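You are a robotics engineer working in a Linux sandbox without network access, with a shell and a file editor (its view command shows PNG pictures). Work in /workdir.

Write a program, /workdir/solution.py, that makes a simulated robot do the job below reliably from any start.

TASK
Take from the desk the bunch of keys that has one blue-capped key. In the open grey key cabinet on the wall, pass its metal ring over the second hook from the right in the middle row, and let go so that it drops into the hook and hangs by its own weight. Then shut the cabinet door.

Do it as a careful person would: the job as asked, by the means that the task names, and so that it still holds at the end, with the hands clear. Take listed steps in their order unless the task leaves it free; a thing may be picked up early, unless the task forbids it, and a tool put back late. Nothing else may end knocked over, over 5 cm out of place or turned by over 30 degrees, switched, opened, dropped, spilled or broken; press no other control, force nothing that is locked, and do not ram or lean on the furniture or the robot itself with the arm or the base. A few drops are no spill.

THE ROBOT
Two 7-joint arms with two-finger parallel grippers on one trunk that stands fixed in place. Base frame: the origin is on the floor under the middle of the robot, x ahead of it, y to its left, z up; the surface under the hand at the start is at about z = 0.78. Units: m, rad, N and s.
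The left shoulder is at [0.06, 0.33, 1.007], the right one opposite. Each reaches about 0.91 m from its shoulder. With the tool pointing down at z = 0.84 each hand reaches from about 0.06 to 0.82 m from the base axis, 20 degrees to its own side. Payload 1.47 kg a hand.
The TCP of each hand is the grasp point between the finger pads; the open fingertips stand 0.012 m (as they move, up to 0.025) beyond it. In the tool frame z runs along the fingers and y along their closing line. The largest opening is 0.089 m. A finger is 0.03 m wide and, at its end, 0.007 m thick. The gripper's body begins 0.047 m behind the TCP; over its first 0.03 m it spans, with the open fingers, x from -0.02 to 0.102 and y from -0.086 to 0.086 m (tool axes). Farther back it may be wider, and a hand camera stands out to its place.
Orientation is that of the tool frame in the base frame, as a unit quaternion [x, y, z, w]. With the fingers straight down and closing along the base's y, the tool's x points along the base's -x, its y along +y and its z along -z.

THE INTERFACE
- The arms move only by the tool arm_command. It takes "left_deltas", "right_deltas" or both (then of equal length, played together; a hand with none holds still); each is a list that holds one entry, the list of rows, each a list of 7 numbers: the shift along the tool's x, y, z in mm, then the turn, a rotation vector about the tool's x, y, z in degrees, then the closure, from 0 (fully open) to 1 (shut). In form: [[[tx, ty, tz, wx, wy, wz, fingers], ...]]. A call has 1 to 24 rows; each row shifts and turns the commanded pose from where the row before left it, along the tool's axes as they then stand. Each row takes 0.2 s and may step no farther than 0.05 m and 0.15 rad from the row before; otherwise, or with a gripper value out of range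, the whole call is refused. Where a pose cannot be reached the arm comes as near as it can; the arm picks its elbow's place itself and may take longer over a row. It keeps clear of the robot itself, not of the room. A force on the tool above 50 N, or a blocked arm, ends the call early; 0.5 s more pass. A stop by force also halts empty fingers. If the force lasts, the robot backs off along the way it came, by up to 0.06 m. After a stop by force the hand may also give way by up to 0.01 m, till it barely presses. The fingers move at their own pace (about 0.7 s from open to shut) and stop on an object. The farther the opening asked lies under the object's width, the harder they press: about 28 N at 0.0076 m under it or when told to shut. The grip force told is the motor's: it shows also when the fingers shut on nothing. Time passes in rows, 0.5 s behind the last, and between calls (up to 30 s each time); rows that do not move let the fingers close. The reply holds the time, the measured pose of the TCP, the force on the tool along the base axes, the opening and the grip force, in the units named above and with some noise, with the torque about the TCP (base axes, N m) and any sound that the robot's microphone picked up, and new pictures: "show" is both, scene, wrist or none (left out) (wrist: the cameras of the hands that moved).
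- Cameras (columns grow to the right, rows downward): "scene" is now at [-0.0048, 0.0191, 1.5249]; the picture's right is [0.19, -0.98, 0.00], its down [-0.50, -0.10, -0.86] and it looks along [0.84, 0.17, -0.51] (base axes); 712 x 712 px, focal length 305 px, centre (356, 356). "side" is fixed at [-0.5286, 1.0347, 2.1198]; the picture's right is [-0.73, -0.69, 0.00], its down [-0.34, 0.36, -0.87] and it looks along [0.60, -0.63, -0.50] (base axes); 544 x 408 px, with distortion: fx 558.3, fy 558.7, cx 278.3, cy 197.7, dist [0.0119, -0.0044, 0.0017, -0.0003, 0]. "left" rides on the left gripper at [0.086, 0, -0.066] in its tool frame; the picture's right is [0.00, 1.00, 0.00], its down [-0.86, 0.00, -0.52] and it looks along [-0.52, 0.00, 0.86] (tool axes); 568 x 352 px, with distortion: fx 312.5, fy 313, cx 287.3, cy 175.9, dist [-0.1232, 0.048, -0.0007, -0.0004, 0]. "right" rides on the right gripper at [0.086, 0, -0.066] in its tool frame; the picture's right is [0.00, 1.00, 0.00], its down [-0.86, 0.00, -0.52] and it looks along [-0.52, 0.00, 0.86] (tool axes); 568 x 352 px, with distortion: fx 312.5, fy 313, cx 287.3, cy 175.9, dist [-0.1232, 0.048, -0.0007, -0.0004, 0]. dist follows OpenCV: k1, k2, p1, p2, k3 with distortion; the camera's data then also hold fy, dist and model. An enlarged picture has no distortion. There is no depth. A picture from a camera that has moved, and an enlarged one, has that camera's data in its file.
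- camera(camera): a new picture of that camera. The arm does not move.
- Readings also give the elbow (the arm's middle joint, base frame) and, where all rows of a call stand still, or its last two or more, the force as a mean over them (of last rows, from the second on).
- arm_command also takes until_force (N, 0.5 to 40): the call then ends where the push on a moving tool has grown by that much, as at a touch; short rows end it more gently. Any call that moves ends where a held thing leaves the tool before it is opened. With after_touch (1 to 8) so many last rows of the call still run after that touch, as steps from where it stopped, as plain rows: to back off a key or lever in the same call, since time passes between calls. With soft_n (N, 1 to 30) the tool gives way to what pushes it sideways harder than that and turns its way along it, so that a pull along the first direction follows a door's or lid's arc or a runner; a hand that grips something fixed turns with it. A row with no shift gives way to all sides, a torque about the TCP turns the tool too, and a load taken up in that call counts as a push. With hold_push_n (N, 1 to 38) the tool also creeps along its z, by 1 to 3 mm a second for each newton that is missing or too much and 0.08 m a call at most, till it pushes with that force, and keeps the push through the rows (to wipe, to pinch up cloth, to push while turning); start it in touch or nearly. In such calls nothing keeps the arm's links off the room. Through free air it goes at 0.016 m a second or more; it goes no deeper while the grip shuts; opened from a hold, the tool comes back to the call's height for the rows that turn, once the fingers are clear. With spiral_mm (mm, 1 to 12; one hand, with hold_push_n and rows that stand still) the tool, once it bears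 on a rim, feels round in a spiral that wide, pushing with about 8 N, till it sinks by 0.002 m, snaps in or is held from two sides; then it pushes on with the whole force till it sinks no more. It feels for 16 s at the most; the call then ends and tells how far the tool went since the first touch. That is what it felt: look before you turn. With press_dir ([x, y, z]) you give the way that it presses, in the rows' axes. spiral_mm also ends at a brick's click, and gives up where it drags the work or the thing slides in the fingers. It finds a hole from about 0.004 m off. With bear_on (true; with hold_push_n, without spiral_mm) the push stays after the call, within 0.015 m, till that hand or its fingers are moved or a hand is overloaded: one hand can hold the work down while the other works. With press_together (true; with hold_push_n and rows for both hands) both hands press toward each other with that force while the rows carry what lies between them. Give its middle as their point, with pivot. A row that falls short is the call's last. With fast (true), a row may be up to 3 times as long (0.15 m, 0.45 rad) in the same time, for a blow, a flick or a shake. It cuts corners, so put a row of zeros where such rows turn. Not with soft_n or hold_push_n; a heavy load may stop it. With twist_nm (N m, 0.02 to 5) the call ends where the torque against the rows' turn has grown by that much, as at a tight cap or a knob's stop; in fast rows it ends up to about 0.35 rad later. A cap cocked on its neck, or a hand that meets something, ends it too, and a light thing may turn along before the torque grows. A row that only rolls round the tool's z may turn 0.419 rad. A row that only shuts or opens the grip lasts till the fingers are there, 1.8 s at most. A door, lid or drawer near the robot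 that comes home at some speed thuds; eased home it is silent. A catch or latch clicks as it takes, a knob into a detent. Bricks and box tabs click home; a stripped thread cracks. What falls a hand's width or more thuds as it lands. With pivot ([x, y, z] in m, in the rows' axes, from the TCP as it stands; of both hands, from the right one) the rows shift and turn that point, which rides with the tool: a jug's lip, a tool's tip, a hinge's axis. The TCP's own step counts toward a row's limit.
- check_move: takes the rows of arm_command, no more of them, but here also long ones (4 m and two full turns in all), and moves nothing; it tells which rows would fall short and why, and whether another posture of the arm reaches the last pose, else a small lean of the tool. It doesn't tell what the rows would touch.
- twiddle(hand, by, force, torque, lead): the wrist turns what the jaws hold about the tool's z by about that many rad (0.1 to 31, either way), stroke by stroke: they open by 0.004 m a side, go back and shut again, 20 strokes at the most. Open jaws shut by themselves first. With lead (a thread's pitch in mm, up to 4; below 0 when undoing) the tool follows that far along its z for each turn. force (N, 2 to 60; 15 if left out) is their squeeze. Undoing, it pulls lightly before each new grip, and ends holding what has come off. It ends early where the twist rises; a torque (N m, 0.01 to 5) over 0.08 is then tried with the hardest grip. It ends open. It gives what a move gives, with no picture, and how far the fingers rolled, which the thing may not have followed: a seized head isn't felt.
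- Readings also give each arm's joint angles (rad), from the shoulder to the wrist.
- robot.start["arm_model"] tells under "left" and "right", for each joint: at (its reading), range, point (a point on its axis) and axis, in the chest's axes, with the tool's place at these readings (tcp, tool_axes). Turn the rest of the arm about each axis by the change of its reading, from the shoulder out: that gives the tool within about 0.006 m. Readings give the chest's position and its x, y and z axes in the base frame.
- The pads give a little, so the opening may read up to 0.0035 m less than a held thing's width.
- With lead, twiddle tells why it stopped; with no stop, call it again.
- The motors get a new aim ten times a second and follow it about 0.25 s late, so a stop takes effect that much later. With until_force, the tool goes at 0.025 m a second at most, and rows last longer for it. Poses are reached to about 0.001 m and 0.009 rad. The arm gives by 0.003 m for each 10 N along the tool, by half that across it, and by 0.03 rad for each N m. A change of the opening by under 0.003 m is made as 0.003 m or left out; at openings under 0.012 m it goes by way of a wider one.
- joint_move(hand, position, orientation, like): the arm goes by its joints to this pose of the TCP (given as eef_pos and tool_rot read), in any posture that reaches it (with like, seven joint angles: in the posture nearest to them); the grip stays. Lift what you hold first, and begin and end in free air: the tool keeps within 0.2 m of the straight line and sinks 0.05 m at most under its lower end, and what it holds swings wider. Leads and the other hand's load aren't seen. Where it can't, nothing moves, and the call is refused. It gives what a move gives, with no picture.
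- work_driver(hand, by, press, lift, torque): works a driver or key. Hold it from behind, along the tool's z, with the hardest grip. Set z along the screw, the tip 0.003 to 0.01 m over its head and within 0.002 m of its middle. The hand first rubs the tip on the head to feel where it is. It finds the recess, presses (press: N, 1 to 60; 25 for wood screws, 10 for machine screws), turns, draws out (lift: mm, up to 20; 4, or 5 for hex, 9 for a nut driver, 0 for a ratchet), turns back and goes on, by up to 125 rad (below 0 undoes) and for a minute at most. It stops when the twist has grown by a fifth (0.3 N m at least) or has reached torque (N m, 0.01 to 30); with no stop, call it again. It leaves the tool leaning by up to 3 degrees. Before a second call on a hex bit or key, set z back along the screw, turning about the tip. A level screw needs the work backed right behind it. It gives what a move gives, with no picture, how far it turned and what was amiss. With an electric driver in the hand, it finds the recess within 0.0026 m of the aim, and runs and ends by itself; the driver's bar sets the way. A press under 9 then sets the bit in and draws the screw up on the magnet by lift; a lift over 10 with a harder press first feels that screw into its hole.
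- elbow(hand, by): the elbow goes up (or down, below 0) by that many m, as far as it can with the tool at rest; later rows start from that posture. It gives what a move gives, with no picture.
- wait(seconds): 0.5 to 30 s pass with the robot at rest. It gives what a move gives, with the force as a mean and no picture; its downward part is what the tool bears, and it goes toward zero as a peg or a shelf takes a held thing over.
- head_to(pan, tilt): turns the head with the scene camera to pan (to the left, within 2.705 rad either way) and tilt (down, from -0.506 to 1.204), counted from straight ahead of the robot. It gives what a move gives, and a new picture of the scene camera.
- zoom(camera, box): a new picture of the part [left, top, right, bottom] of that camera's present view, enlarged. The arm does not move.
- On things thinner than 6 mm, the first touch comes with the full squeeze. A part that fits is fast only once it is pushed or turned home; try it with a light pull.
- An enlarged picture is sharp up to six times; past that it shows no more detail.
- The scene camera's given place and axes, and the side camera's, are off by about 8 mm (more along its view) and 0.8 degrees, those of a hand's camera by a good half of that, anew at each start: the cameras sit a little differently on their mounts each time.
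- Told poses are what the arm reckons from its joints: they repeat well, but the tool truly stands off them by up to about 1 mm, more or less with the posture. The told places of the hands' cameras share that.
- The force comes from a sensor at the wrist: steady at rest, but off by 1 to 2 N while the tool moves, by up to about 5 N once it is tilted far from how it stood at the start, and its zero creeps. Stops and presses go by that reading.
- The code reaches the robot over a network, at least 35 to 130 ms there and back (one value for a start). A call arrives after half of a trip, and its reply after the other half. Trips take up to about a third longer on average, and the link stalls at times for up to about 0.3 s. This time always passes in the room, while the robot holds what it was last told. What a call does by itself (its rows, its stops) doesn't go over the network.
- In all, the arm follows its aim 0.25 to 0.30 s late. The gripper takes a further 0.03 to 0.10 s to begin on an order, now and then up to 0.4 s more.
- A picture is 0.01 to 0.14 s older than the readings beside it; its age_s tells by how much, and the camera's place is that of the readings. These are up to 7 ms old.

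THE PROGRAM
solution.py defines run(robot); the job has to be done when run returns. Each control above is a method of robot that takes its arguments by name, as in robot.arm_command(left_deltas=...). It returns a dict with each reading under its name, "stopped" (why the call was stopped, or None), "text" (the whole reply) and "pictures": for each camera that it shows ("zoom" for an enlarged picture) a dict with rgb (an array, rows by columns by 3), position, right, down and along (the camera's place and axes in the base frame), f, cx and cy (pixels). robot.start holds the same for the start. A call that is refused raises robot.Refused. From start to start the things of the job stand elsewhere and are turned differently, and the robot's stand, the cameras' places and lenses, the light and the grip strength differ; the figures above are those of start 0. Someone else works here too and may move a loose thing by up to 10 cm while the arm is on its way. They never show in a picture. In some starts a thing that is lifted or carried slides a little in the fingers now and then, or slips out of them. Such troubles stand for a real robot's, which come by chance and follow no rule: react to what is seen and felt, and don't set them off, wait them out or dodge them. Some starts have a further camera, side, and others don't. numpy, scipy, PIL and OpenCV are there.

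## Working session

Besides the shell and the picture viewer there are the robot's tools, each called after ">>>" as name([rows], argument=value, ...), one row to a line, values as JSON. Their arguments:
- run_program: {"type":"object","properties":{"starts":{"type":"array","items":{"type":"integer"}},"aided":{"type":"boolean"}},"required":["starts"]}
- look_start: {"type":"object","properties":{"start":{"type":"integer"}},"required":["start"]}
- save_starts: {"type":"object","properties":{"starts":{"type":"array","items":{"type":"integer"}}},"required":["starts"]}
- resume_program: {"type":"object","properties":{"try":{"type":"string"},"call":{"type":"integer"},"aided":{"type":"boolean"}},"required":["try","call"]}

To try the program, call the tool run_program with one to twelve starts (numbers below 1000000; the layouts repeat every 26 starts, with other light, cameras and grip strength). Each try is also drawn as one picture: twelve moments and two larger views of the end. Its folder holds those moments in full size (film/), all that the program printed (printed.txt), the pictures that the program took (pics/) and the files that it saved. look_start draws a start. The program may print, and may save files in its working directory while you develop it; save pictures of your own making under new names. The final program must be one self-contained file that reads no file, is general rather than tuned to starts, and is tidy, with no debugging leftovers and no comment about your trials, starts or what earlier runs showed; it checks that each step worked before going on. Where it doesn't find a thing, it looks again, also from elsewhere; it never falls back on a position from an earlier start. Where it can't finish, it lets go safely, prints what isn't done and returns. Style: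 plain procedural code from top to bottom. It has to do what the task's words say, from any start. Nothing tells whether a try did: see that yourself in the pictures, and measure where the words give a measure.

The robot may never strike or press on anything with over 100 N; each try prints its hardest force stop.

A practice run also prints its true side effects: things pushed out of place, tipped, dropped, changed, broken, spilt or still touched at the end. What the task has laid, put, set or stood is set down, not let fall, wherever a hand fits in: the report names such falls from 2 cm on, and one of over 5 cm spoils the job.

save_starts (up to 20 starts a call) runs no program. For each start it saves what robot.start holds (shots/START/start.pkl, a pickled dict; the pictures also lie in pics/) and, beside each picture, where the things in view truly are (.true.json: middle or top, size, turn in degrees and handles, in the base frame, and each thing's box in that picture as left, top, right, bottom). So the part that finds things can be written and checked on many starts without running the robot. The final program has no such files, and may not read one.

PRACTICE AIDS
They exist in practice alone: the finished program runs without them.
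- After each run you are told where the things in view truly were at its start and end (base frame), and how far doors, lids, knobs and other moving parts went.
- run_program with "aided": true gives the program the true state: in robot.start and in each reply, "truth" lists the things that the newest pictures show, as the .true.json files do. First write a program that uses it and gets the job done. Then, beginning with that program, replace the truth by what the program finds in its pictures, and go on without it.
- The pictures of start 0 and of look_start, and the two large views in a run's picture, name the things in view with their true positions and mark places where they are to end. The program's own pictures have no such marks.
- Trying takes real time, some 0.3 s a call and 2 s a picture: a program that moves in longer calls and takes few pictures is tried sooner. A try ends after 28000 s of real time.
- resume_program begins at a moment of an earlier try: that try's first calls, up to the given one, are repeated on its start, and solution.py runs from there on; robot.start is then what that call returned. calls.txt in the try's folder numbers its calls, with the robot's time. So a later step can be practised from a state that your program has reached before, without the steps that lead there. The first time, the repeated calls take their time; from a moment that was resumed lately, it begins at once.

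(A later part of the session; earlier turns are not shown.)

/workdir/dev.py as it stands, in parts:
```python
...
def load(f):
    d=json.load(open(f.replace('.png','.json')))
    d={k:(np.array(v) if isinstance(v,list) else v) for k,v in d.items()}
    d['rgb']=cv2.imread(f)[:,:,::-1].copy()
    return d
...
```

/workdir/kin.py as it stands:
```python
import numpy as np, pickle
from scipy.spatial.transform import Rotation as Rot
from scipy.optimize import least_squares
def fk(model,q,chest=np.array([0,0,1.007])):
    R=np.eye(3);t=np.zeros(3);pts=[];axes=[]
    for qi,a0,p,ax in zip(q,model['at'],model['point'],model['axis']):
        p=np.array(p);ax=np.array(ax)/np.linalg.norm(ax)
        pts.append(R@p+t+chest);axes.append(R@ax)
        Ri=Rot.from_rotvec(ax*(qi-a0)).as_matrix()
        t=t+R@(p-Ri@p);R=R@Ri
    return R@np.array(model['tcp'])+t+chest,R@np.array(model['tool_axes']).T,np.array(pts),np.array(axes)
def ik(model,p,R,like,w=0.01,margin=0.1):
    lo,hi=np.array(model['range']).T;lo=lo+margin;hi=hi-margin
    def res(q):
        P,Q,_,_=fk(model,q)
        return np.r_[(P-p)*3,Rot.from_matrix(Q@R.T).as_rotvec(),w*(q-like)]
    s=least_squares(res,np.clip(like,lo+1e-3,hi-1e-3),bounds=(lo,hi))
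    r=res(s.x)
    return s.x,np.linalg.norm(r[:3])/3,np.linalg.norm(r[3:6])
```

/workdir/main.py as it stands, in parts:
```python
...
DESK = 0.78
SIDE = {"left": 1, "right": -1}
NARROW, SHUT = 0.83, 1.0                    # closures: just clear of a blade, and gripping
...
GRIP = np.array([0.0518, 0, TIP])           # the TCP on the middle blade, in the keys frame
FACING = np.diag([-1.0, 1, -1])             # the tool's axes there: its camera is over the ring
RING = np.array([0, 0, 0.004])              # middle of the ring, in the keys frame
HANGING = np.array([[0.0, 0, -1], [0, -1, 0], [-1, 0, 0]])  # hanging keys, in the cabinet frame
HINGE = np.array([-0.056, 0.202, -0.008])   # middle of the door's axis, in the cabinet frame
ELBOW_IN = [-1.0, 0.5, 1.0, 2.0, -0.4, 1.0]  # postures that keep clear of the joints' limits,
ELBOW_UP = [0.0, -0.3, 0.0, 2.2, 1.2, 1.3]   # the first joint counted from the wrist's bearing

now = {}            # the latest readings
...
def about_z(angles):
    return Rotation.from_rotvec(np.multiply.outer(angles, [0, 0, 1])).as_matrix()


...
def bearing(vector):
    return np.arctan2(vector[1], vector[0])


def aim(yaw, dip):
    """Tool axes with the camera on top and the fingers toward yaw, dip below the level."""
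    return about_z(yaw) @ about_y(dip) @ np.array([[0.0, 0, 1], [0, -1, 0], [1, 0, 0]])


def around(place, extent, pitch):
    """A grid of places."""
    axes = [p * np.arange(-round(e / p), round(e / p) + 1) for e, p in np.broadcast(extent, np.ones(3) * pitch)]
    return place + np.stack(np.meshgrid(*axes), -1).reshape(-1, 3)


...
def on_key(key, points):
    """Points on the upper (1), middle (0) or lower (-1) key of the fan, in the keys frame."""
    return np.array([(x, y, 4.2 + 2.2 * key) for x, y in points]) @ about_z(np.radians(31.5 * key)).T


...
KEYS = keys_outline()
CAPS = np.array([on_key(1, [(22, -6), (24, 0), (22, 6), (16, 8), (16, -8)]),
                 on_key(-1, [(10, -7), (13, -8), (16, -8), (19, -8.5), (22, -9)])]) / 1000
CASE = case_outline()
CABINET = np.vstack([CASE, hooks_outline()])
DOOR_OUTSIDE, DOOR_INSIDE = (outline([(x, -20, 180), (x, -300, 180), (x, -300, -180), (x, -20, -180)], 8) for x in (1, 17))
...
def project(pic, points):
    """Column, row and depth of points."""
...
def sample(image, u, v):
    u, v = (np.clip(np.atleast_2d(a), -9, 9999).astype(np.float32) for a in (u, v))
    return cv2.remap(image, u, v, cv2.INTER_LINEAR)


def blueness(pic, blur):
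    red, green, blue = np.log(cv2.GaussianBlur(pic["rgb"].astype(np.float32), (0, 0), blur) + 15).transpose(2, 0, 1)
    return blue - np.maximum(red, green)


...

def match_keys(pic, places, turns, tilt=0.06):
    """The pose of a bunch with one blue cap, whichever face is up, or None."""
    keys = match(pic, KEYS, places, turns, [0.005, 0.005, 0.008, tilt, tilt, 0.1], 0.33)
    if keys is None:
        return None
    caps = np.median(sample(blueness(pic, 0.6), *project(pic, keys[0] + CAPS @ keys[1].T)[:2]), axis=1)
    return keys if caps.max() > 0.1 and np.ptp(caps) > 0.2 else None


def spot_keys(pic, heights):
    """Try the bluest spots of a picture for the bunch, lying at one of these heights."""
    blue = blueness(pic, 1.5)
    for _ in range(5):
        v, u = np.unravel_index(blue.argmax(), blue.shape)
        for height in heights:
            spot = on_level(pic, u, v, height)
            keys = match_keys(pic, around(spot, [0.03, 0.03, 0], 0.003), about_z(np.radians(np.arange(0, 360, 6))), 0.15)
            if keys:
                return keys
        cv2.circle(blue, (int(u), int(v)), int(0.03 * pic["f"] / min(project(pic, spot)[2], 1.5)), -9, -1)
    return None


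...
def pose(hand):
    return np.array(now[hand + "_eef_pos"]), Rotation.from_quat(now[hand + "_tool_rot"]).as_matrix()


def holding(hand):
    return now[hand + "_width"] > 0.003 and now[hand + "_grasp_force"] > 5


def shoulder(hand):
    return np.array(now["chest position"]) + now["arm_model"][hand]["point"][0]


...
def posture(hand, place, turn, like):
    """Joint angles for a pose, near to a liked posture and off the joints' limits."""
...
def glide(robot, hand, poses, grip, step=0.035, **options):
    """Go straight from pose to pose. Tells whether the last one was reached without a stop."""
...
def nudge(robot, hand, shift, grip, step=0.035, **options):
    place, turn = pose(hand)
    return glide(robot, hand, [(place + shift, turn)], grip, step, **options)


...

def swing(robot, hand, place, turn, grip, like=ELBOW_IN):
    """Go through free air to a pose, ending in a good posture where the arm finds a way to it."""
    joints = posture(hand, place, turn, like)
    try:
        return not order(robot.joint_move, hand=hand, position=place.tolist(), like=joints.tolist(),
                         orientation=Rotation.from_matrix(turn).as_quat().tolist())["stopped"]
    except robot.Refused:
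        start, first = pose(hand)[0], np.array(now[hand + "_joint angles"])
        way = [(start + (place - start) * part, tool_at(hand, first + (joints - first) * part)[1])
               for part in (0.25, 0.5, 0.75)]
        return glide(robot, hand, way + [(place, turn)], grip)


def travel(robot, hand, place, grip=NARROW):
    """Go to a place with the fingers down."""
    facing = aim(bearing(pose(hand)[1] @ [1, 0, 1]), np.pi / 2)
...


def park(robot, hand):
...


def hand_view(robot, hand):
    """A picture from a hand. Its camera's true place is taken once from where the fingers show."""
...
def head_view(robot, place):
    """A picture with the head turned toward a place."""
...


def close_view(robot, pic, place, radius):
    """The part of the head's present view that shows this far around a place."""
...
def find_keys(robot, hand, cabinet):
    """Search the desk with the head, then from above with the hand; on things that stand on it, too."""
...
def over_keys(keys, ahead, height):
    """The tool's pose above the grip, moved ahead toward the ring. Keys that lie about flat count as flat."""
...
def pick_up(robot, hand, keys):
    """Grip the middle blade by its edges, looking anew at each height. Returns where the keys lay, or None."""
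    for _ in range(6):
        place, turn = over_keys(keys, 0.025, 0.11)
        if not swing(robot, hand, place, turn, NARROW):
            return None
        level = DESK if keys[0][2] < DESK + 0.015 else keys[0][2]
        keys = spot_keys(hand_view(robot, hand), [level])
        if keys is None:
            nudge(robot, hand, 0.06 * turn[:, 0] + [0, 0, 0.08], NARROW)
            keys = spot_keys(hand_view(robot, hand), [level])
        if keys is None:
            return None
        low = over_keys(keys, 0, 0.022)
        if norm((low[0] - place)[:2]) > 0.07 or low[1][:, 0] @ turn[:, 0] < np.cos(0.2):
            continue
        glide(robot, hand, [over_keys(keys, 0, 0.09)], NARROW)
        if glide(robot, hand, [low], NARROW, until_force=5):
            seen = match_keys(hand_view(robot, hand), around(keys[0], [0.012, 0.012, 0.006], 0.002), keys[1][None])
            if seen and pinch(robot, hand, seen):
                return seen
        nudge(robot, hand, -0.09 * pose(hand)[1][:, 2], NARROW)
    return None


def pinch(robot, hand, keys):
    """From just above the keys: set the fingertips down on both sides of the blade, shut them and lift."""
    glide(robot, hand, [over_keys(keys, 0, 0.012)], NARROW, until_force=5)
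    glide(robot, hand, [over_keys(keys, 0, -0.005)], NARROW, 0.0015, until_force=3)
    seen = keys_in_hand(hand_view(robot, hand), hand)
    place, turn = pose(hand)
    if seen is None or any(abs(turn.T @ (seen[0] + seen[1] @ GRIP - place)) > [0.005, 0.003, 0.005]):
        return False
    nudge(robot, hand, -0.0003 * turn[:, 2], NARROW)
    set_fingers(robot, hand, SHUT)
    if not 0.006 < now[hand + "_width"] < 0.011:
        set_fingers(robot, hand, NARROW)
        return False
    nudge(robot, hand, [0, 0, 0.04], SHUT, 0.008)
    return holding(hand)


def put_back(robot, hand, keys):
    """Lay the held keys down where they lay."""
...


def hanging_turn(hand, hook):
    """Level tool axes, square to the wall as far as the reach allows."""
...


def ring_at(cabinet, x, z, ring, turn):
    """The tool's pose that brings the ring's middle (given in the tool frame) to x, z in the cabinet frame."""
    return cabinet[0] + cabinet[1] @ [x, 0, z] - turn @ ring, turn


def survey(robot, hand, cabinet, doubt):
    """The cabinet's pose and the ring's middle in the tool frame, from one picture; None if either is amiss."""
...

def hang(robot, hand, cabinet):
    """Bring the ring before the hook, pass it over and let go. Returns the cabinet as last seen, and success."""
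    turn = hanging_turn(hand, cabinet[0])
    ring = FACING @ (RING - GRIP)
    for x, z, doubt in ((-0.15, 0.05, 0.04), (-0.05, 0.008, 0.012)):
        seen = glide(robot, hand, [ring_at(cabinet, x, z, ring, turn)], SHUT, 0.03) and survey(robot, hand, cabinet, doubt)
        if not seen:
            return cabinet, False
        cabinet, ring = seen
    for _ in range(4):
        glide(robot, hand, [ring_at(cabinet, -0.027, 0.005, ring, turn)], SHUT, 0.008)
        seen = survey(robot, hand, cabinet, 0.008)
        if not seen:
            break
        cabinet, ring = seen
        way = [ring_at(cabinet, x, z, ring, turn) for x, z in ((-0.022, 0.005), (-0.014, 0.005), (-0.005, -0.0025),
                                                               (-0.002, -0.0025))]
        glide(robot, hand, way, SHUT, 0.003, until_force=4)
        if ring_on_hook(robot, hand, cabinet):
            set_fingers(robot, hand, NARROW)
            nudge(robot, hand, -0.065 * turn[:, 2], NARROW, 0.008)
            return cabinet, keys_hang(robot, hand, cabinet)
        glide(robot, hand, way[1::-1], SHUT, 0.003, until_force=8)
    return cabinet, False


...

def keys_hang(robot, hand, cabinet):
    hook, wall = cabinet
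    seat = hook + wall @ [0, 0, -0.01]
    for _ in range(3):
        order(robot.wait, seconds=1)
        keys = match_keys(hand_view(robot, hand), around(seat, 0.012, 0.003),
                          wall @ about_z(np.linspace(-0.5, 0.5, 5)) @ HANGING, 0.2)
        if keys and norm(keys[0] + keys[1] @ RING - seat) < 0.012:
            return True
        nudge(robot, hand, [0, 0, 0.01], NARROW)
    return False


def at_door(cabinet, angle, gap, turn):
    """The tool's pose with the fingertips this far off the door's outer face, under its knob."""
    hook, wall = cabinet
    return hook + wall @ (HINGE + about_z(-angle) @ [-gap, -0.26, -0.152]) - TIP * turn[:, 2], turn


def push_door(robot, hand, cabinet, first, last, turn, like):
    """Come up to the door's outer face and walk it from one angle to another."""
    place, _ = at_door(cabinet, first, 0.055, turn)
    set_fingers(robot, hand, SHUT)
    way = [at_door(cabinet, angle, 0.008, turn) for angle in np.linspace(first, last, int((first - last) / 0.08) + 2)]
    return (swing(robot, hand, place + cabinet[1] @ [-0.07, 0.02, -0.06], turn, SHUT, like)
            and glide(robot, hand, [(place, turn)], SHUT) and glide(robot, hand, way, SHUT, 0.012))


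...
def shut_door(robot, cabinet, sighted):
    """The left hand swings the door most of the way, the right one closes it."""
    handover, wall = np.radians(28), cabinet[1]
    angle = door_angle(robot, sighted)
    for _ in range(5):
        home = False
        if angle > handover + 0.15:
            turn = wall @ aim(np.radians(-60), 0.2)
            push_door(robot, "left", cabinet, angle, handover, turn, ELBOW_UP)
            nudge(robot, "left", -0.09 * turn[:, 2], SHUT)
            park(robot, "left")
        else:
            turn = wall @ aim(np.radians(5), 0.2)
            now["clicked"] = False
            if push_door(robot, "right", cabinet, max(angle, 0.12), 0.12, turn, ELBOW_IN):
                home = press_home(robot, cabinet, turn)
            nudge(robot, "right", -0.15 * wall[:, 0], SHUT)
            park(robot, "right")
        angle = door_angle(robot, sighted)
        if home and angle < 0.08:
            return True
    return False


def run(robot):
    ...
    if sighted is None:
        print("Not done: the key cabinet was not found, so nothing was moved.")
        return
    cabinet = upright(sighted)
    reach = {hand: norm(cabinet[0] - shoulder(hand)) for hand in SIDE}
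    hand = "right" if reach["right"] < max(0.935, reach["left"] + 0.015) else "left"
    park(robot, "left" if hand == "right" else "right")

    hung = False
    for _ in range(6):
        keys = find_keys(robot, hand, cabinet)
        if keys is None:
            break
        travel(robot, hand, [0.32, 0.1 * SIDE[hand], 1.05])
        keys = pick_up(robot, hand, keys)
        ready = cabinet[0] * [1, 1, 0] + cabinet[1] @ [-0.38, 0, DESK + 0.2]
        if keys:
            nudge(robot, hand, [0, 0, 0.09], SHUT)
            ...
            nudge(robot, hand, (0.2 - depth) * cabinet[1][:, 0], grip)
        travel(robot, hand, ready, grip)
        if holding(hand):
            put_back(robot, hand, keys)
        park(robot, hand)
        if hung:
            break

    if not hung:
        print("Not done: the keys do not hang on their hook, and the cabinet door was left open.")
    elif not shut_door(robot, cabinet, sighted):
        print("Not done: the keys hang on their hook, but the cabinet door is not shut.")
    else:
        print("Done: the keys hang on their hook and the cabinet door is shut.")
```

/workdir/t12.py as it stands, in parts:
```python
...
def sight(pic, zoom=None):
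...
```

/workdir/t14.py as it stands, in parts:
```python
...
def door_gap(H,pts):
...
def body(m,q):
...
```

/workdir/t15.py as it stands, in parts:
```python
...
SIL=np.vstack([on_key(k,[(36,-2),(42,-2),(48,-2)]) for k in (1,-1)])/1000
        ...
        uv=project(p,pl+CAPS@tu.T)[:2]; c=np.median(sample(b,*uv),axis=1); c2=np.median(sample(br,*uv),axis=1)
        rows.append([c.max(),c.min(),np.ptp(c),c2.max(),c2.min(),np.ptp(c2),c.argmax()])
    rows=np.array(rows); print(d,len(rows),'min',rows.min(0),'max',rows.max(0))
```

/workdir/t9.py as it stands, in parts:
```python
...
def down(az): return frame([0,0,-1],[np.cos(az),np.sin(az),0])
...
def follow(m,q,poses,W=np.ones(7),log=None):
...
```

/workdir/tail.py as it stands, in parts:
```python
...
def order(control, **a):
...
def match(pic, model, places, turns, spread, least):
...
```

```bash
cd /workdir && cat > t16.py <<'EOF'
from t14 import *
LEVEL=[-1.5,-0.4,1.3,1.8,0,-0.2]
def level_way(hand,place,turn,q7,H,P):
    model=now['arm_model'][hand]
    roll=q7*(np.array(model['axis'][6])@model['tool_axes'][2])
    yaw0=bearing((turn@about_z(-roll))@[1,0,1])
    stage=np.array([H[0]-P['dx'],-SIDE[hand]*P['y'],P['z']]); yaw1=bearing(stage-shoulder(hand))*P['k']
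    lift=place+[0,0,0.01]; way=[(lift,turn)]
    for t in (0.25,0.5,0.75,1):
        way.append((lift+(stage-lift)*t,aim(yaw0+(yaw1-yaw0)*t,np.pi/2+(P['dip']-np.pi/2)*t)@about_z(roll+(np.clip(roll,-2,2)-roll)*t)))
    return way
if __name__=='__main__':
  for hand,H in (('right',(0.766,-0.153)),('right',(0.816,0.047)),('right',(0.866,-0.103)),('left',(0.866,0.047))):
    m=now['arm_model'][hand]; H=np.array([*H,1.388]); lo,hi=np.array(m['range']).T
    T=hanging_turn(hand,H); ring=FACING@(RING-GRIP); sv=ring_at((H,np.eye(3)),-0.15,0.05,ring,T); fin=ring_at((H,np.eye(3)),0,-0.01,ring,T)
    qs=posture(hand,*sv,LEVEL); print(hand,H,'survey',qs)
    starts=[]
    for dx,y in ((-0.5,-0.2),(-0.5,0.08),(-0.36,-0.22),(-0.36,0.08),(-0.44,-0.05),(-0.2,-0.02)):
        for az in range(-180,180,120):
            p=np.array([H[0]+dx,y,0.805]); R=aim(np.radians(az),np.pi/2)
            q=posture(hand,p+[0,0,.11],R,ELBOW_IN); starts.append((p,R,follow(m,q,[(p,R)])))
    for P in eval(sys.argv[1]):
        res=[]
        for p,R,q in starts:
            w1=level_way(hand,p,R,q[6],H,P); l1=[]
            q1=follow(m,q,w1,log=l1); l1=np.array(l1)
            mar=np.minimum(l1-lo,hi-l1).min(0); A=[body(m,x) for x in l1[::2]]; B=[body(m,q1+(qs-q1)*t) for t in np.linspace(0,1,12)]
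            res.append(np.r_[mar,min(a[3][:8,2].min() for a in A),min(a[2][0,2] for a in A),min(norm(a[2][0,:2]) for a in A),
                 min(b[1][2,2] for b in B),min(door_gap(H,b[2]).min()-0.05 for b in B),min(door_gap(H,b[3]).min() for b in B),min(H[0]-0.037-b[3][:,0].max() for b in B),min(b[3][:,2].min() for b in B)])
            if len(sys.argv)>2: print('     ',p[:2],q,'->',q1,res[-1][10:])
        res=np.array(res); print('  mar',res[:,:7].min(0),'grip z,elbow z,r',res[:,7:10].min(0),'| up,door arm,grip,front,z',res[:,10:].min(0),'bad',(res[:,:7].min(1)<0.05).sum(),(res[:,10]<-0.45).sum())
EOF
python3 t16.py "[dict(dx=0.41,y=0.06,z=1.0,dip=0.25,k=1)]" v | cut -c1-170 | awk 'NR%3==1 || /mar|survey/'
```

```text
left -1.00000877
right [ 0.77 -0.15  1.39] survey [-0.52 -0.41  0.72  2.05  0.15 -0.16  0.12]
      [ 0.27 -0.2 ] [ 0.18 -0.53  0.5   3.01  0.42  0.64 -2.86] -> [ 1.05  0.05 -0.13  2.83 -0.   -1.05 -1.99] [-0.25  0.11  0.04  0.11  0.89]
      [0.27 0.08] [ 0.23  0.35  0.87  2.26 -0.43  0.69 -1.73] -> [-0.07 -0.59  1.04  2.63  2.85  0.54 -4.14] [-0.47  0.14  0.06  0.11  0.91]
      [ 0.41 -0.22] [-1.33  0.75  1.6   2.54 -1.01  0.94 -2.1 ] -> [-0.97  1.15  1.81  2.69 -2.68  0.76 -0.28] [-0.87  0.14  0.05  0.05  0.82]
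      [0.41 0.08] [ 0.09  0.64  0.87  1.93 -0.63  0.88 -1.85] -> [-1.25 -0.08  2.15  2.83 -0.04 -1.05 -1.77] [-0.26  0.11  0.02  0.1   0.9 ]
      [ 0.33 -0.05] [-0.03  0.04  0.84  2.55 -0.05  0.57 -2.29] -> [ 0.23 -0.41  0.72  2.61  2.98  0.49 -4.74] [-0.46  0.16  0.06  0.1   0.89]
      [ 0.57 -0.02] [-0.09  0.79  0.81  1.66 -0.66  0.99 -2.19] -> [-0.85 -0.38  1.64  2.81 -0.22 -1.09 -1.55] [-0.25  0.09  0.02  0.11  0.89]
  mar [ 0.31  0.91  0.81  0.13  0.08  0.57 -1.69] grip z,elbow z,r [0.86 1.14 0.22] | up,door arm,grip,front,z [-0.87  0.09  0.02  0.05  0.82] bad 2 5
right [0.82 0.05 1.39] survey [-1.46 -0.48  1.72  1.56 -0.01 -0.09  0.48]
      [ 0.32 -0.2 ] [-0.11 -0.36  0.67  2.87  0.39  0.59  1.24] -> [ 0.64  0.12  0.22  2.72  0.02 -1.02  1.2 ] [-0.25  0.21  0.16  0.11  0.92]
      [0.32 0.08] [ 0.13  0.47  0.91  2.16 -0.54  0.76  2.44] -> [-1.2  -0.29  1.96  2.71 -0.16 -1.04  2.32] [-0.25  0.21  0.16  0.11  0.89]
      [ 0.46 -0.22] [-0.58  0.15  0.84  2.45 -0.19  0.6   1.46] -> [-0.3  -0.5   1.16  2.52  2.88  0.54 -1.02] [-0.47  0.21  0.16  0.1   0.93]
      [0.46 0.08] [ 0.1   0.73  0.84  1.77 -0.65  0.95  2.26] -> [-0.01  0.19  0.9   2.72  0.09 -1.02  1.82] [-0.25  0.21  0.16  0.11  0.89]
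      [ 0.38 -0.05] [-0.13  0.19  0.85  2.41 -0.25  0.62  1.96] -> [-0.14 -0.36  1.    2.51  2.96  0.5  -0.73] [-0.43  0.21  0.16  0.11  0.89]
      [ 0.62 -0.02] [-0.02  0.91  0.77  1.41 -0.67  1.09  1.91] -> [ 0.26  0.15  0.61  2.72  0.05 -1.02  1.81] [-0.25  0.21  0.16  0.11  0.9 ]
  mar [ 0.91  1.16  0.21  0.22  0.09  0.62 -1.65] grip z,elbow z,r [0.86 1.16 0.23] | up,door arm,grip,front,z [-0.47  0.21  0.13  0.09  0.89] bad 2 2
right [ 0.87 -0.1   1.39] survey [-1.56 -0.32  1.7   1.66 -0.02 -0.13  0.34]
      [ 0.37 -0.2 ] [-0.32 -0.18  0.76  2.73  0.24  0.56 -0.82] -> [ 0.58  0.2   0.21  2.6   0.03 -0.98 -0.87] [-0.25  0.16  0.08  0.11  0.93]
      [0.37 0.08] [ 0.09  0.56  0.9   2.04 -0.6   0.83  0.3 ] -> [-0.09  0.33  0.96  2.59  0.15 -0.99 -0.03] [-0.25  0.16  0.11  0.11  0.96]
      [ 0.51 -0.22] [-0.63  0.36  0.88  2.26 -0.43  0.69 -0.49] -> [-0.62 -0.54  1.4   2.41  2.85  0.55 -2.88] [-0.51  0.17  0.07  0.1   0.95]
      [0.51 0.08] [ 0.13  0.82  0.8   1.59 -0.66  1.02  0.08] -> [ 0.5   0.21  0.3   2.6   0.04 -0.98  0.01] [-0.25  0.16  0.1   0.11  0.98]
      [ 0.43 -0.05] [-0.22  0.36  0.88  2.25 -0.44  0.7  -0.08] -> [-0.25 -0.16  1.03  2.38  3.06  0.48 -3.01] [-0.42  0.19  0.1   0.11  0.98]
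      [ 0.67 -0.02] [ 0.08  1.05  0.71  1.1  -0.66  1.2  -0.29] -> [ 0.99  0.2  -0.23  2.6  -0.03 -0.98 -0.23] [-0.25  0.16  0.09  0.11  0.96]
  mar [ 1.63  1.01  1.05  0.34 -0.    0.65 -1.86] grip z,elbow z,r [0.86 1.12 0.2 ] | up,door arm,grip,front,z [-0.51  0.13  0.04  0.1   0.89] bad 3 2
left [0.87 0.05 1.39] survey [-1.76 -0.35  1.94  1.58 -0.11 -0.2   0.43]
      [ 0.37 -0.2 ] [ 0.45  0.84  0.79  1.56 -0.67  1.03 -1.71] -> [ 0.53  0.21  0.27  2.6   0.03 -0.98 -1.78] [-0.25  0.12  0.12  0.11  0.91]
      [0.37 0.08] [-0.16  0.08  0.84  2.51 -0.11  0.58 -2.38] -> [ 0.06 -0.11  0.72  2.38  3.1   0.48 -5.03] [-0.38  0.12  0.09  0.11  0.89]
      [ 0.51 -0.22] [ 0.75  1.11  0.32  0.83 -0.3   1.24 -2.14] -> [ 0.98  0.2  -0.21  2.6  -0.03 -0.98 -1.95] [-0.25  0.12  0.12  0.11  0.89]
      [0.51 0.08] [-0.32  0.56  0.9   2.04 -0.6   0.83 -2.22] -> [-0.14  0.36  1.03  2.59  0.17 -1.   -2.37] [-0.25  0.12  0.12  0.11  0.89]
      [ 0.43 -0.05] [ 0.    0.61  0.88  1.97 -0.62  0.86 -1.92] -> [-0.    0.29  0.86  2.59  0.13 -0.99 -2.19] [-0.25  0.12  0.12  0.11  0.9 ]
      [ 0.67 -0.02] [ 0.22  1.13  0.67  0.91 -0.63  1.27 -2.38] -> [ 1.02  0.21 -0.26  2.6  -0.03 -0.98 -1.94] [-0.25  0.12  0.12  0.11  0.89]
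  mar [ 1.83  0.93  1.72  0.52 -0.04  0.66 -1.98] grip z,elbow z,r [0.86 1.09 0.27] | up,door arm,grip,front,z [-0.38  0.12  0.05  0.11  0.89] bad 3 0
```

```bash
cd /workdir && cat > t16.py <<'EOF'
from t14 import *
LEVEL=[-1.5,-0.4,1.3,1.8,0,-0.2]
if __name__=='__main__':
  for hand,H in (('right',(0.766,-0.153)),('right',(0.766,-0.003)),('right',(0.816,0.047)),('right',(0.866,-0.153)),('left',(0.866,0.047)),('left',(0.816,0.1))):
    m=now['arm_model'][hand]; H=np.array([*H,1.388]); lo,hi=np.array(m['range']).T
    T=hanging_turn(hand,H); ring=FACING@(RING-GRIP); sv=ring_at((H,np.eye(3)),-0.15,0.05,ring,T); fin=ring_at((H,np.eye(3)),0,-0.01,ring,T)
    qs=posture(hand,*sv,LEVEL); print(hand,H,'survey',qs)
    starts=[]
    for dx,y in ((-0.5,-0.2),(-0.5,0.08),(-0.36,-0.22),(-0.36,0.08),(-0.44,-0.05),(-0.2,-0.02)):
        for az in range(-180,180,120):
            p=np.array([H[0]+dx,y,0.865]); R=aim(np.radians(az),np.pi/2)
            q=posture(hand,p+[0,0,.05],R,ELBOW_IN); starts.append((p,R,follow(m,q,[(p,R)])))
    for P in eval(sys.argv[1]):
        res=[]
        stage=np.array([H[0]-P['dx'],-SIDE[hand]*P['y'],P['z']]); R1=aim(bearing(stage-shoulder(hand)),P['dip'])
        q1=posture(hand,stage,R1,P['like']); err=norm(fk(m,q1)[0]-stage)
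        B=[body(m,q1+(qs-q1)*t) for t in np.linspace(0,1,20)]
        for p,R,q in starts:
            A=[body(m,q+(q1-q)*t) for t in np.linspace(0,1,20)]
            steep=np.array([a[0] for a in A if a[1][2,2]<-0.5])
            res.append(np.r_[min(a[3][:8,2].min() for a in A),min(a[3][8:,2].min() for a in A),steep[-1]-H*[1,0,0],steep[:,0].max()-max(p[0],stage[0]),steep[:,0].min()-min(p[0],stage[0]),abs(q1-q).max()])
        res=np.array(res); print('  q',q1,round(err,3),'grip z,tip z',res[:,:2].min(0),'at30',res[:15,2:5].min(0),res[:15,2:5].max(0),'bulge',res[:,5].max().round(2),res[:,6].min().round(2),'dq',np.median(res[:,7]).round(1),
           '| up,door arm,grip,front',np.array([min(b[1][2,2] for b in B),min(door_gap(H,b[2]).min()-0.05 for b in B),min(door_gap(H,b[3]).min() for b in B),min(H[0]-0.037-b[3][:,0].max() for b in B)]))
EOF
python3 t16.py "[dict(dx=0.41,y=y,z=z,dip=0.25,like=[-0.9,0.1,0.9,2.6,0,-1]) for y,z in ((0.03,1.0),(0.0,1.03),(0.03,1.05))]"
```

```text
left -1.00000877
right 1.00000146
right [ 0.77 -0.15  1.39] survey [-0.52 -0.41  0.72  2.05  0.15 -0.16  0.12]
  q [-0.02 -0.02  0.9   2.91 -0.01 -1.07  0.02] 0.0 grip z,tip z [0.82 0.79] at30 [-0.42 -0.02  0.91] [-0.35  0.1   0.95] bulge 0.06 -0.02 dq 2.1 | up,door arm,grip,front [-0.25  0.12  0.05  0.11]
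  q [-0.35 -0.47  0.99  2.96 -0.39 -1.    0.55] 0.0 grip z,tip z [0.82 0.78] at30 [-0.39 -0.09  0.93] [-0.3   0.06  0.98] bulge 0.08 -0.0 dq 2.0 | up,door arm,grip,front [-0.25  0.14  0.07  0.11]
  q [ 0.04 -0.34  0.71  2.89 -0.27 -0.86  0.36] 0.0 grip z,tip z [0.81 0.76] at30 [-0.4  -0.04  0.93] [-0.32  0.08  0.99] bulge 0.07 -0.0 dq 1.9 | up,door arm,grip,front [-0.25  0.12  0.06  0.11]
right [ 0.77 -0.    1.39] survey [-0.96 -0.48  1.24  1.82 -0.01 -0.08  0.47]
  q [-0.02 -0.02  0.9   2.91 -0.01 -1.07  0.02] 0.0 grip z,tip z [0.82 0.79] at30 [-0.42 -0.02  0.91] [-0.35  0.1   0.95] bulge 0.06 -0.02 dq 2.1 | up,door arm,grip,front [-0.25  0.21  0.16  0.11]
  q [-0.35 -0.47  0.99  2.96 -0.39 -1.    0.55] 0.0 grip z,tip z [0.82 0.78] at30 [-0.39 -0.09  0.93] [-0.3   0.06  0.98] bulge 0.08 -0.0 dq 2.0 | up,door arm,grip,front [-0.25  0.21  0.16  0.11]
  q [ 0.04 -0.34  0.71  2.89 -0.27 -0.86  0.36] 0.0 grip z,tip z [0.81 0.76] at30 [-0.4  -0.04  0.93] [-0.32  0.08  0.99] bulge 0.07 -0.0 dq 1.9 | up,door arm,grip,front [-0.25  0.21  0.16  0.11]
right [0.82 0.05 1.39] survey [-1.46 -0.48  1.72  1.56 -0.01 -0.09  0.48]
  q [-0.08  0.11  0.91  2.79  0.06 -1.05 -0.11] 0.0 grip z,tip z [0.85 0.82] at30 [-0.43 -0.01  0.92] [-0.36  0.12  0.95] bulge 0.04 -0.0 dq 2.1 | up,door arm,grip,front [-0.25  0.21  0.16  0.11]
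  q [-0.13 -0.18  0.83  2.87 -0.12 -0.94  0.19] 0.0 grip z,tip z [0.84 0.8 ] at30 [-0.41 -0.05  0.94] [-0.34  0.07  0.98] bulge 0.05 -0.0 dq 2.0 | up,door arm,grip,front [-0.25  0.21  0.16  0.11]
  q [-0.08 -0.2   0.81  2.79 -0.16 -0.85  0.23] 0.0 grip z,tip z [0.85 0.81] at30 [-0.41 -0.03  0.96] [-0.34  0.09  1.  ] bulge 0.05 -0.0 dq 2.0 | up,door arm,grip,front [-0.25  0.21  0.16  0.11]
right [ 0.87 -0.15  1.39] survey [-1.47 -0.25  1.59  1.72 -0.03 -0.16  0.29]
  q [-0.1   0.24  0.9   2.67  0.11 -1.01 -0.22] 0.0 grip z,tip z [0.86 0.83] at30 [-0.44 -0.    0.94] [-0.36  0.13  0.95] bulge 0.02 -0.0 dq 2.1 | up,door arm,grip,front [-0.25  0.14  0.07  0.11]
  q [-0.21 -0.02  0.9   2.74 -0.01 -0.91  0.02] 0.0 grip z,tip z [0.87 0.83] at30 [-0.42 -0.04  0.96] [-0.37  0.09  0.98] bulge 0.03 -0.0 dq 2.1 | up,door arm,grip,front [-0.25  0.14  0.08  0.11]
  q [-0.17 -0.04  0.89  2.67 -0.03 -0.82  0.05] 0.0 grip z,tip z [0.88 0.83] at30 [-0.42 -0.02  0.98] [-0.37  0.11  1.  ] bulge 0.03 -0.0 dq 2.0 | up,door arm,grip,front [-0.25  0.13  0.07  0.11]
left [0.87 0.05 1.39] survey [-1.76 -0.35  1.94  1.58 -0.11 -0.2   0.43]
  q [-0.1   0.24  0.9   2.67  0.11 -1.01 -0.23] 0.0 grip z,tip z [0.87 0.83] at30 [-0.45 -0.19  0.94] [-0.35 -0.03  0.97] bulge 0.03 -0.01 dq 2.2 | up,door arm,grip,front [-0.25  0.12  0.12  0.11]
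  q [-0.21 -0.01  0.9   2.74 -0.01 -0.91  0.02] 0.0 grip z,tip z [0.88 0.84] at30 [-0.43 -0.15  0.97] [-0.34  0.    1.02] bulge 0.04 -0.0 dq 2.2 | up,door arm,grip,front [-0.25  0.12  0.12  0.11]
  q [-0.17 -0.04  0.89  2.67 -0.03 -0.82  0.05] 0.0 grip z,tip z [0.89 0.84] at30 [-0.43 -0.17  0.99] [-0.35 -0.02  1.04] bulge 0.04 -0.0 dq 2.2 | up,door arm,grip,front [-0.25  0.12  0.12  0.11]
left [0.82 0.1  1.39] survey [-1.05 -0.35  1.24  1.83  0.01 -0.14  0.32]
  q [-0.08  0.11  0.91  2.79  0.06 -1.04 -0.11] 0.0 grip z,tip z [0.87 0.83] at30 [-0.45 -0.18  0.95] [-0.39 -0.03  0.97] bulge 0.01 -0.01 dq 2.3 | up,door arm,grip,front [-0.25  0.15  0.12  0.11]
  q [-0.13 -0.18  0.83  2.86 -0.12 -0.94  0.18] 0.0 grip z,tip z [0.88 0.83] at30 [-0.42 -0.14  0.97] [-0.38  0.01  1.01] bulge 0.03 -0.0 dq 2.2 | up,door arm,grip,front [-0.25  0.15  0.12  0.11]
  q [-0.08 -0.2   0.81  2.78 -0.16 -0.85  0.22] 0.0 grip z,tip z [0.89 0.84] at30 [-0.42 -0.16  0.98] [-0.37 -0.01  1.02] bulge 0.03 -0.0 dq 2.1 | up,door arm,grip,front [-0.25  0.15  0.12  0.11]
```

```bash
cd /workdir && sed -i 's/p=np.array(\[H\[0\]+dx,y,0.865\])/p=np.array([H[0]+dx,y,0.905])/; s/q=posture(hand,p+\[0,0,.05\],R,ELBOW_IN)/q=posture(hand,p+[0,0,.01],R,[-0.9,0,0.9,2.6,0,0.9])/' t16.py && python3 t16.py "[dict(dx=0.41,y=y,z=z,dip=0.25,like=[-0.9,0.1,0.9,2.6,0,-1]) for y,z in ((0.03,1.02),)]"; python3 - <<'EOF'
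s=open('t15.py').read()
s=s.replace("rows.append([c.max(),c.min(),np.ptp(c),c2.max(),c2.min(),np.ptp(c2),c.argmax()])","sv=np.median(sample(b,*project(p,pl+SIL@tu.T)[:2])); rows.append([c.max(),c.min(),sv,c.max()-sv,c.min()-sv,np.ptp(c)])")
open('t15.py','w').write(s)
EOF
python3 t15.py; python3 - <<'EOF'
import time,pickle
from main import *
now.update(pickle.load(open('shots/1/start.pkl','rb')))
t=time.time(); posture('right',np.array([.36,.03,1.02]),aim(.8,.25),[-0.9,0.1,0.9,2.6,0,-1]); print(time.time()-t)
EOF
```

```text
left -1.00000877
right 1.00000146
right [ 0.77 -0.15  1.39] survey [-0.52 -0.41  0.72  2.05  0.15 -0.16  0.12]
  q [-0.01 -0.17  0.84  2.91 -0.11 -0.98  0.17] 0.0 grip z,tip z [0.89 0.86] at30 [-0.4  -0.06  0.96] [-0.3   0.08  0.98] bulge 0.09 -0.0 dq 2.1 | up,door arm,grip,front [-0.25  0.12  0.05  0.11]
right [ 0.77 -0.    1.39] survey [-0.96 -0.48  1.24  1.82 -0.01 -0.08  0.47]
  q [-0.01 -0.17  0.84  2.91 -0.11 -0.98  0.17] 0.0 grip z,tip z [0.89 0.86] at30 [-0.4  -0.06  0.96] [-0.3   0.08  0.98] bulge 0.09 -0.0 dq 2.1 | up,door arm,grip,front [-0.25  0.21  0.16  0.11]
right [0.82 0.05 1.39] survey [-1.46 -0.48  1.72  1.56 -0.01 -0.09  0.48]
  q [-0.1  -0.02  0.89  2.8  -0.01 -0.96  0.03] 0.0 grip z,tip z [0.89 0.86] at30 [-0.41 -0.06  0.97] [-0.31  0.1   0.99] bulge 0.07 -0.0 dq 2.0 | up,door arm,grip,front [-0.25  0.21  0.16  0.11]
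right [ 0.87 -0.15  1.39] survey [-1.47 -0.25  1.59  1.72 -0.03 -0.16  0.29]
  q [-0.13  0.13  0.91  2.67  0.07 -0.93 -0.13] 0.0 grip z,tip z [0.89 0.86] at30 [-0.42 -0.01  0.96] [-0.36  0.11  0.98] bulge 0.04 -0.0 dq 2.1 | up,door arm,grip,front [-0.25  0.13  0.07  0.11]
left [0.87 0.05 1.39] survey [-1.76 -0.35  1.94  1.58 -0.11 -0.2   0.43]
  q [-0.13  0.13  0.91  2.67  0.07 -0.93 -0.13] 0.0 grip z,tip z [0.91 0.87] at30 [-0.43 -0.18  0.97] [-0.32 -0.03  1.01] bulge 0.07 -0.0 dq 2.3 | up,door arm,grip,front [-0.25  0.12  0.12  0.11]
left [0.82 0.1  1.39] survey [-1.05 -0.35  1.24  1.83  0.01 -0.14  0.32]
  q [-0.1  -0.02  0.89  2.8  -0.01 -0.96  0.02] 0.0 grip z,tip z [0.9  0.87] at30 [-0.42 -0.16  0.97] [-0.37 -0.02  1.01] bulge 0.03 -0.0 dq 2.2 | up,door arm,grip,front [-0.25  0.15  0.12  0.11]
runs/010_start10 10 min [ 0.31 -0.15 -0.22  0.42 -0.02  0.38] max [ 0.41 -0.07 -0.08  0.63  0.08  0.56]
runs/010_start11 10 min [ 0.34 -0.14 -0.13  0.37 -0.01  0.37] max [ 0.45 -0.02 -0.03  0.57  0.07  0.53]
runs/010_start12 12 min [ 0.17 -0.12 -0.18  0.23 -0.04  0.24] max [ 0.43 -0.04 -0.06  0.59  0.06  0.55]
runs/010_start3 8 min [ 0.42 -0.07 -0.11  0.46 -0.03  0.43] max [ 0.45 -0.01 -0.03  0.55  0.06  0.53]
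runs/010_start4 19 min [ 0.2  -0.12 -0.11  0.24 -0.06  0.26] max [ 0.42 -0.04 -0.04  0.53  0.02  0.54]
runs/010_start5 8 min [ 0.4  -0.04 -0.08  0.38 -0.01  0.38] max [0.49 0.02 0.01 0.57 0.06 0.53]
runs/010_start6 32 min [ 0.07 -0.25 -0.28  0.17 -0.1   0.25] max [ 0.37 -0.16 -0.08  0.56  0.03  0.56]
runs/010_start7 12 min [ 0.28 -0.19 -0.25  0.41 -0.04  0.44] max [ 0.41 -0.1  -0.09  0.64  0.06  0.58]
runs/010_start8 37 min [ 0.34 -0.05 -0.07  0.36 -0.03  0.34] max [ 0.45  0.01 -0.01  0.51  0.03  0.49]
runs/010_start9 12 min [ 0.32 -0.08 -0.08  0.28 -0.03  0.29] max [0.47 0.02 0.04 0.49 0.01 0.49]
0.2823657989501953
```

```bash
cd /workdir && python3 - <<'EOF'
s=open('main.py').read()
def rep(a,b,n=1):
    global s
    assert s.count(a)>=1,a
    s=s.replace(a,b)
rep('''ELBOW_IN = [-1.0, 0.5, 1.0, 2.0, -0.4, 1.0]  # postures that keep clear of the joints' limits,
ELBOW_UP = [0.0, -0.3, 0.0, 2.2, 1.2, 1.3]   # the first joint counted from the wrist's bearing
''','''
# Postures that keep clear of the joints' limits; the first joint is counted from the wrist's bearing.
WRIST_DOWN = [-0.9, 0.0, 0.9, 2.6, 0.0, 0.9]
WRIST_UP = [-0.9, 0.1, 0.9, 2.6, 0.0, -1.0]
WRIST_STRAIGHT = [-1.5, -0.4, 1.3, 1.8, 0.0, -0.2]
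AT_DOOR = {"left": [0.0, -0.3, 0.0, 2.2, 1.2, 1.3], "right": [-1.0, 0.5, 1.0, 2.0, -0.4, 1.0]}
''')
rep("like=ELBOW_IN):","like=WRIST_DOWN):")
rep("def push_door(robot, hand, cabinet, first, last, turn, like):","def push_door(robot, hand, cabinet, first, last, turn):")
rep("turn, SHUT, like)\n","turn, SHUT, AT_DOOR[hand])\n")
rep(", turn, ELBOW_UP)",", turn)"); rep(", turn, ELBOW_IN):",", turn):")
rep('''CAPS = np.array([on_key(1, [(22, -6), (24, 0), (22, 6), (16, 8), (16, -8)]),
                 on_key(-1, [(10, -7), (13, -8), (16, -8), (19, -8.5), (22, -9)])]) / 1000
''','''CAPS = np.array([on_key(1, [(22, -6), (24, 0), (22, 6), (16, 8), (16, -8)]),
                 on_key(-1, [(10, -7), (13, -8), (16, -8), (19, -8.5), (22, -9)])]) / 1000
STEEL = np.vstack([on_key(key, [(36, -2), (42, -2), (48, -2)]) for key in (1, -1)]) / 1000
''')
a=s.index('def match_keys'); b=s.index('def spot_keys')
s=s[:a]+'''def match_keys(pic, places, turns, tilt=0.06):
    return match(pic, KEYS, places, turns, [0.005, 0.005, 0.008, tilt, tilt, 0.1], 0.33)


def blue_capped(pic, keys):
    """Whether one of the two caps, the upper or the lower, is bluer than the other and than the steel."""
    blue = blueness(pic, 0.6)
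    upper, lower, steel = (np.median(sample(blue, *project(pic, keys[0] + points @ keys[1].T)[:2]))
                           for points in (*CAPS, STEEL))
    return max(upper, lower) > steel + 0.1 and abs(upper - lower) > 0.14


'''+s[b:]
rep('''            if keys:
                return keys
        cv2.circle''','''            if keys and blue_capped(pic, keys):
                return keys
        cv2.circle''')
rep('''    nudge(robot, hand, [0, 0, 0.04], SHUT, 0.008)
    return holding(hand)
''','''    glide(robot, hand, [(place + [0, 0, height], turn) for height in (0.008, 0.025, 0.1)], SHUT, 0.04)
    return holding(hand)
''')
rep('''        nudge(robot, hand, -0.09 * pose(hand)[1][:, 2], NARROW)
    return None
''','''        glide(robot, hand, [over_keys(keys, 0, 0.11)], NARROW)
    return None
''')
a=s.index('def hang(robot'); b=s.index('    for _ in range(4):\n        glide(robot, hand, [ring_at(cabinet, -0.027')
s=s[:a]+'''def carry(robot, hand, cabinet):
    """Stand the keys upright in the fingers while they are low over the desk, then bring them before the hook.

    Returns the cabinet's pose and the ring's middle as seen from there, or None.
    """
    low = np.array([cabinet[0][0] - 0.41, -0.03 * SIDE[hand], DESK + 0.24])
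    turn = hanging_turn(hand, cabinet[0])
    if not (swing(robot, hand, low, aim(bearing(low - shoulder(hand)), 0.25), SHUT, WRIST_UP) and holding(hand)
            and swing(robot, hand, *ring_at(cabinet, -0.15, 0.05, FACING @ (RING - GRIP), turn), SHUT, WRIST_STRAIGHT)):
        return None
    seen = survey(robot, hand, cabinet, 0.04)
    if not seen or not glide(robot, hand, [ring_at(seen[0], -0.05, 0.008, seen[1], turn)], SHUT, 0.03):
        return None
    return survey(robot, hand, seen[0], 0.012)


def hang(robot, hand, cabinet, ring):
    """Pass the ring over the hook and let go. Tells whether the keys were then seen to hang."""
    turn = pose(hand)[1]
'''+s[b:]
rep('''            return cabinet, keys_hang(robot, hand, cabinet)
''','''            order(robot.wait, seconds=1)
            return keys_hang(hand_view(robot, hand), cabinet)
''')
rep('''until_force=8)
    return cabinet, False
''','''until_force=8)
    return False
''')
a=s.index('def keys_hang'); b=s.index('def at_door')
s=s[:a]+'''def keys_hang(pic, cabinet):
    hook, wall = cabinet
    seat = hook + wall @ [0, 0, -0.01]
    keys = match_keys(pic, around(seat, 0.012, 0.003), wall @ about_z(np.linspace(-0.5, 0.5, 5)) @ HANGING, 0.2)
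    return keys and blue_capped(pic, keys) and all(abs(keys[0] + keys[1] @ RING - seat) < [0.012, 0.008, 0.008])


def withdraw(robot, hand, cabinet):
    """Straight back from the cabinet, then to above the desk with the fingers down."""
    grip = SHUT if holding(hand) else NARROW
    place = cabinet[0] * [1, 1, 0] + cabinet[1] @ [-0.38, 0, DESK + 0.22]
    depth = (pose(hand)[0] - place) @ cabinet[1][:, 0]
    if pose(hand)[0][2] > cabinet[0][2] - 0.2 and depth > 0.21:
        nudge(robot, hand, (0.2 - depth) * cabinet[1][:, 0], grip)
    swing(robot, hand, place, aim(bearing(place - shoulder(hand)), np.pi / 2), grip)


'''+s[b:]
a=s.index('    hung = False\n'); b=s.index('    if not hung:')
s=s[:a]+'''    hung, misses = False, 0
    for _ in range(20):
        keys = find_keys(robot, hand, cabinet)
        if keys is None:
            break
        travel(robot, hand, [0.32, 0.1 * SIDE[hand], 1.05])
        keys = pick_up(robot, hand, keys)
        seen = keys and carry(robot, hand, cabinet)
        if seen:
            cabinet, ring = seen
            hung = hang(robot, hand, cabinet, ring)
        withdraw(robot, hand, cabinet)
        if holding(hand):
            put_back(robot, hand, keys)
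        park(robot, hand)
        if seen and not hung:
            hung = keys_hang(close_view(robot, head_view(robot, sighted[0]), sighted[0], 0.14), sighted)
        misses = 0 if keys else misses + 1
        if hung or misses == 4:
            break

'''+s[b:]
open('main.py','w').write(s)
EOF
cat main.py tail.py > solution.py; python3 -c "import solution"; grep -n "ELBOW" main.py
cat > t17.py <<'EOF'
from t12 import *
for d in sorted(glob.glob('runs/010_*/pics/')):
    cab=sight(load(d+'001_scene.png'),load(d+'002_zoom.png'))
    fs=[f for f in sorted(glob.glob(d+'*zoom.png')) if load(f)['along'][2]>-0.5]
    for x in fs[:2]:
        p=load(x); hook,wall=cab; seat = hook + wall @ [0, 0, -0.01]
        k=match_keys(p, around(seat, 0.012, 0.003), wall @ about_z(np.linspace(-0.5, 0.5, 5)) @ HANGING, 0.2)
        print(x,keys_hang(p,cab), k and (k[0]+k[1]@RING-seat)*1000, k and blue_capped(p,k))
EOF
python3 t17.py
```

```text
runs/010_start10/pics/002_zoom.png None None None
runs/010_start10/pics/057_zoom.png True [ 8.8 -2.1 -2.6] True
runs/010_start11/pics/002_zoom.png None None None
runs/010_start11/pics/055_zoom.png True [ 9.3 -3.6 -3. ] True
runs/010_start12/pics/002_zoom.png None None None
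runs/010_start12/pics/072_zoom.png True [ 7.7  0.6 -1.9] True
runs/010_start3/pics/002_zoom.png None None None
runs/010_start3/pics/048_zoom.png True [ 8.6  0.3 -2.3] True
runs/010_start4/pics/002_zoom.png None None None
runs/010_start4/pics/109_zoom.png True [ 9.3  0.4 -3.3] True
runs/010_start5/pics/002_zoom.png None None None
runs/010_start5/pics/056_zoom.png True [ 8.8  1.4 -3.2] True
runs/010_start6/pics/002_zoom.png None None None
runs/010_start7/pics/002_zoom.png None None None
runs/010_start7/pics/071_zoom.png True [ 8.3 -1.1 -2.8] True
runs/010_start8/pics/002_zoom.png None None None
runs/010_start8/pics/197_zoom.png True [ 8.2 -2.  -4. ] True
runs/010_start9/pics/002_zoom.png None None None
runs/010_start9/pics/072_zoom.png True [ 6.   0.4 -1.9] True
```

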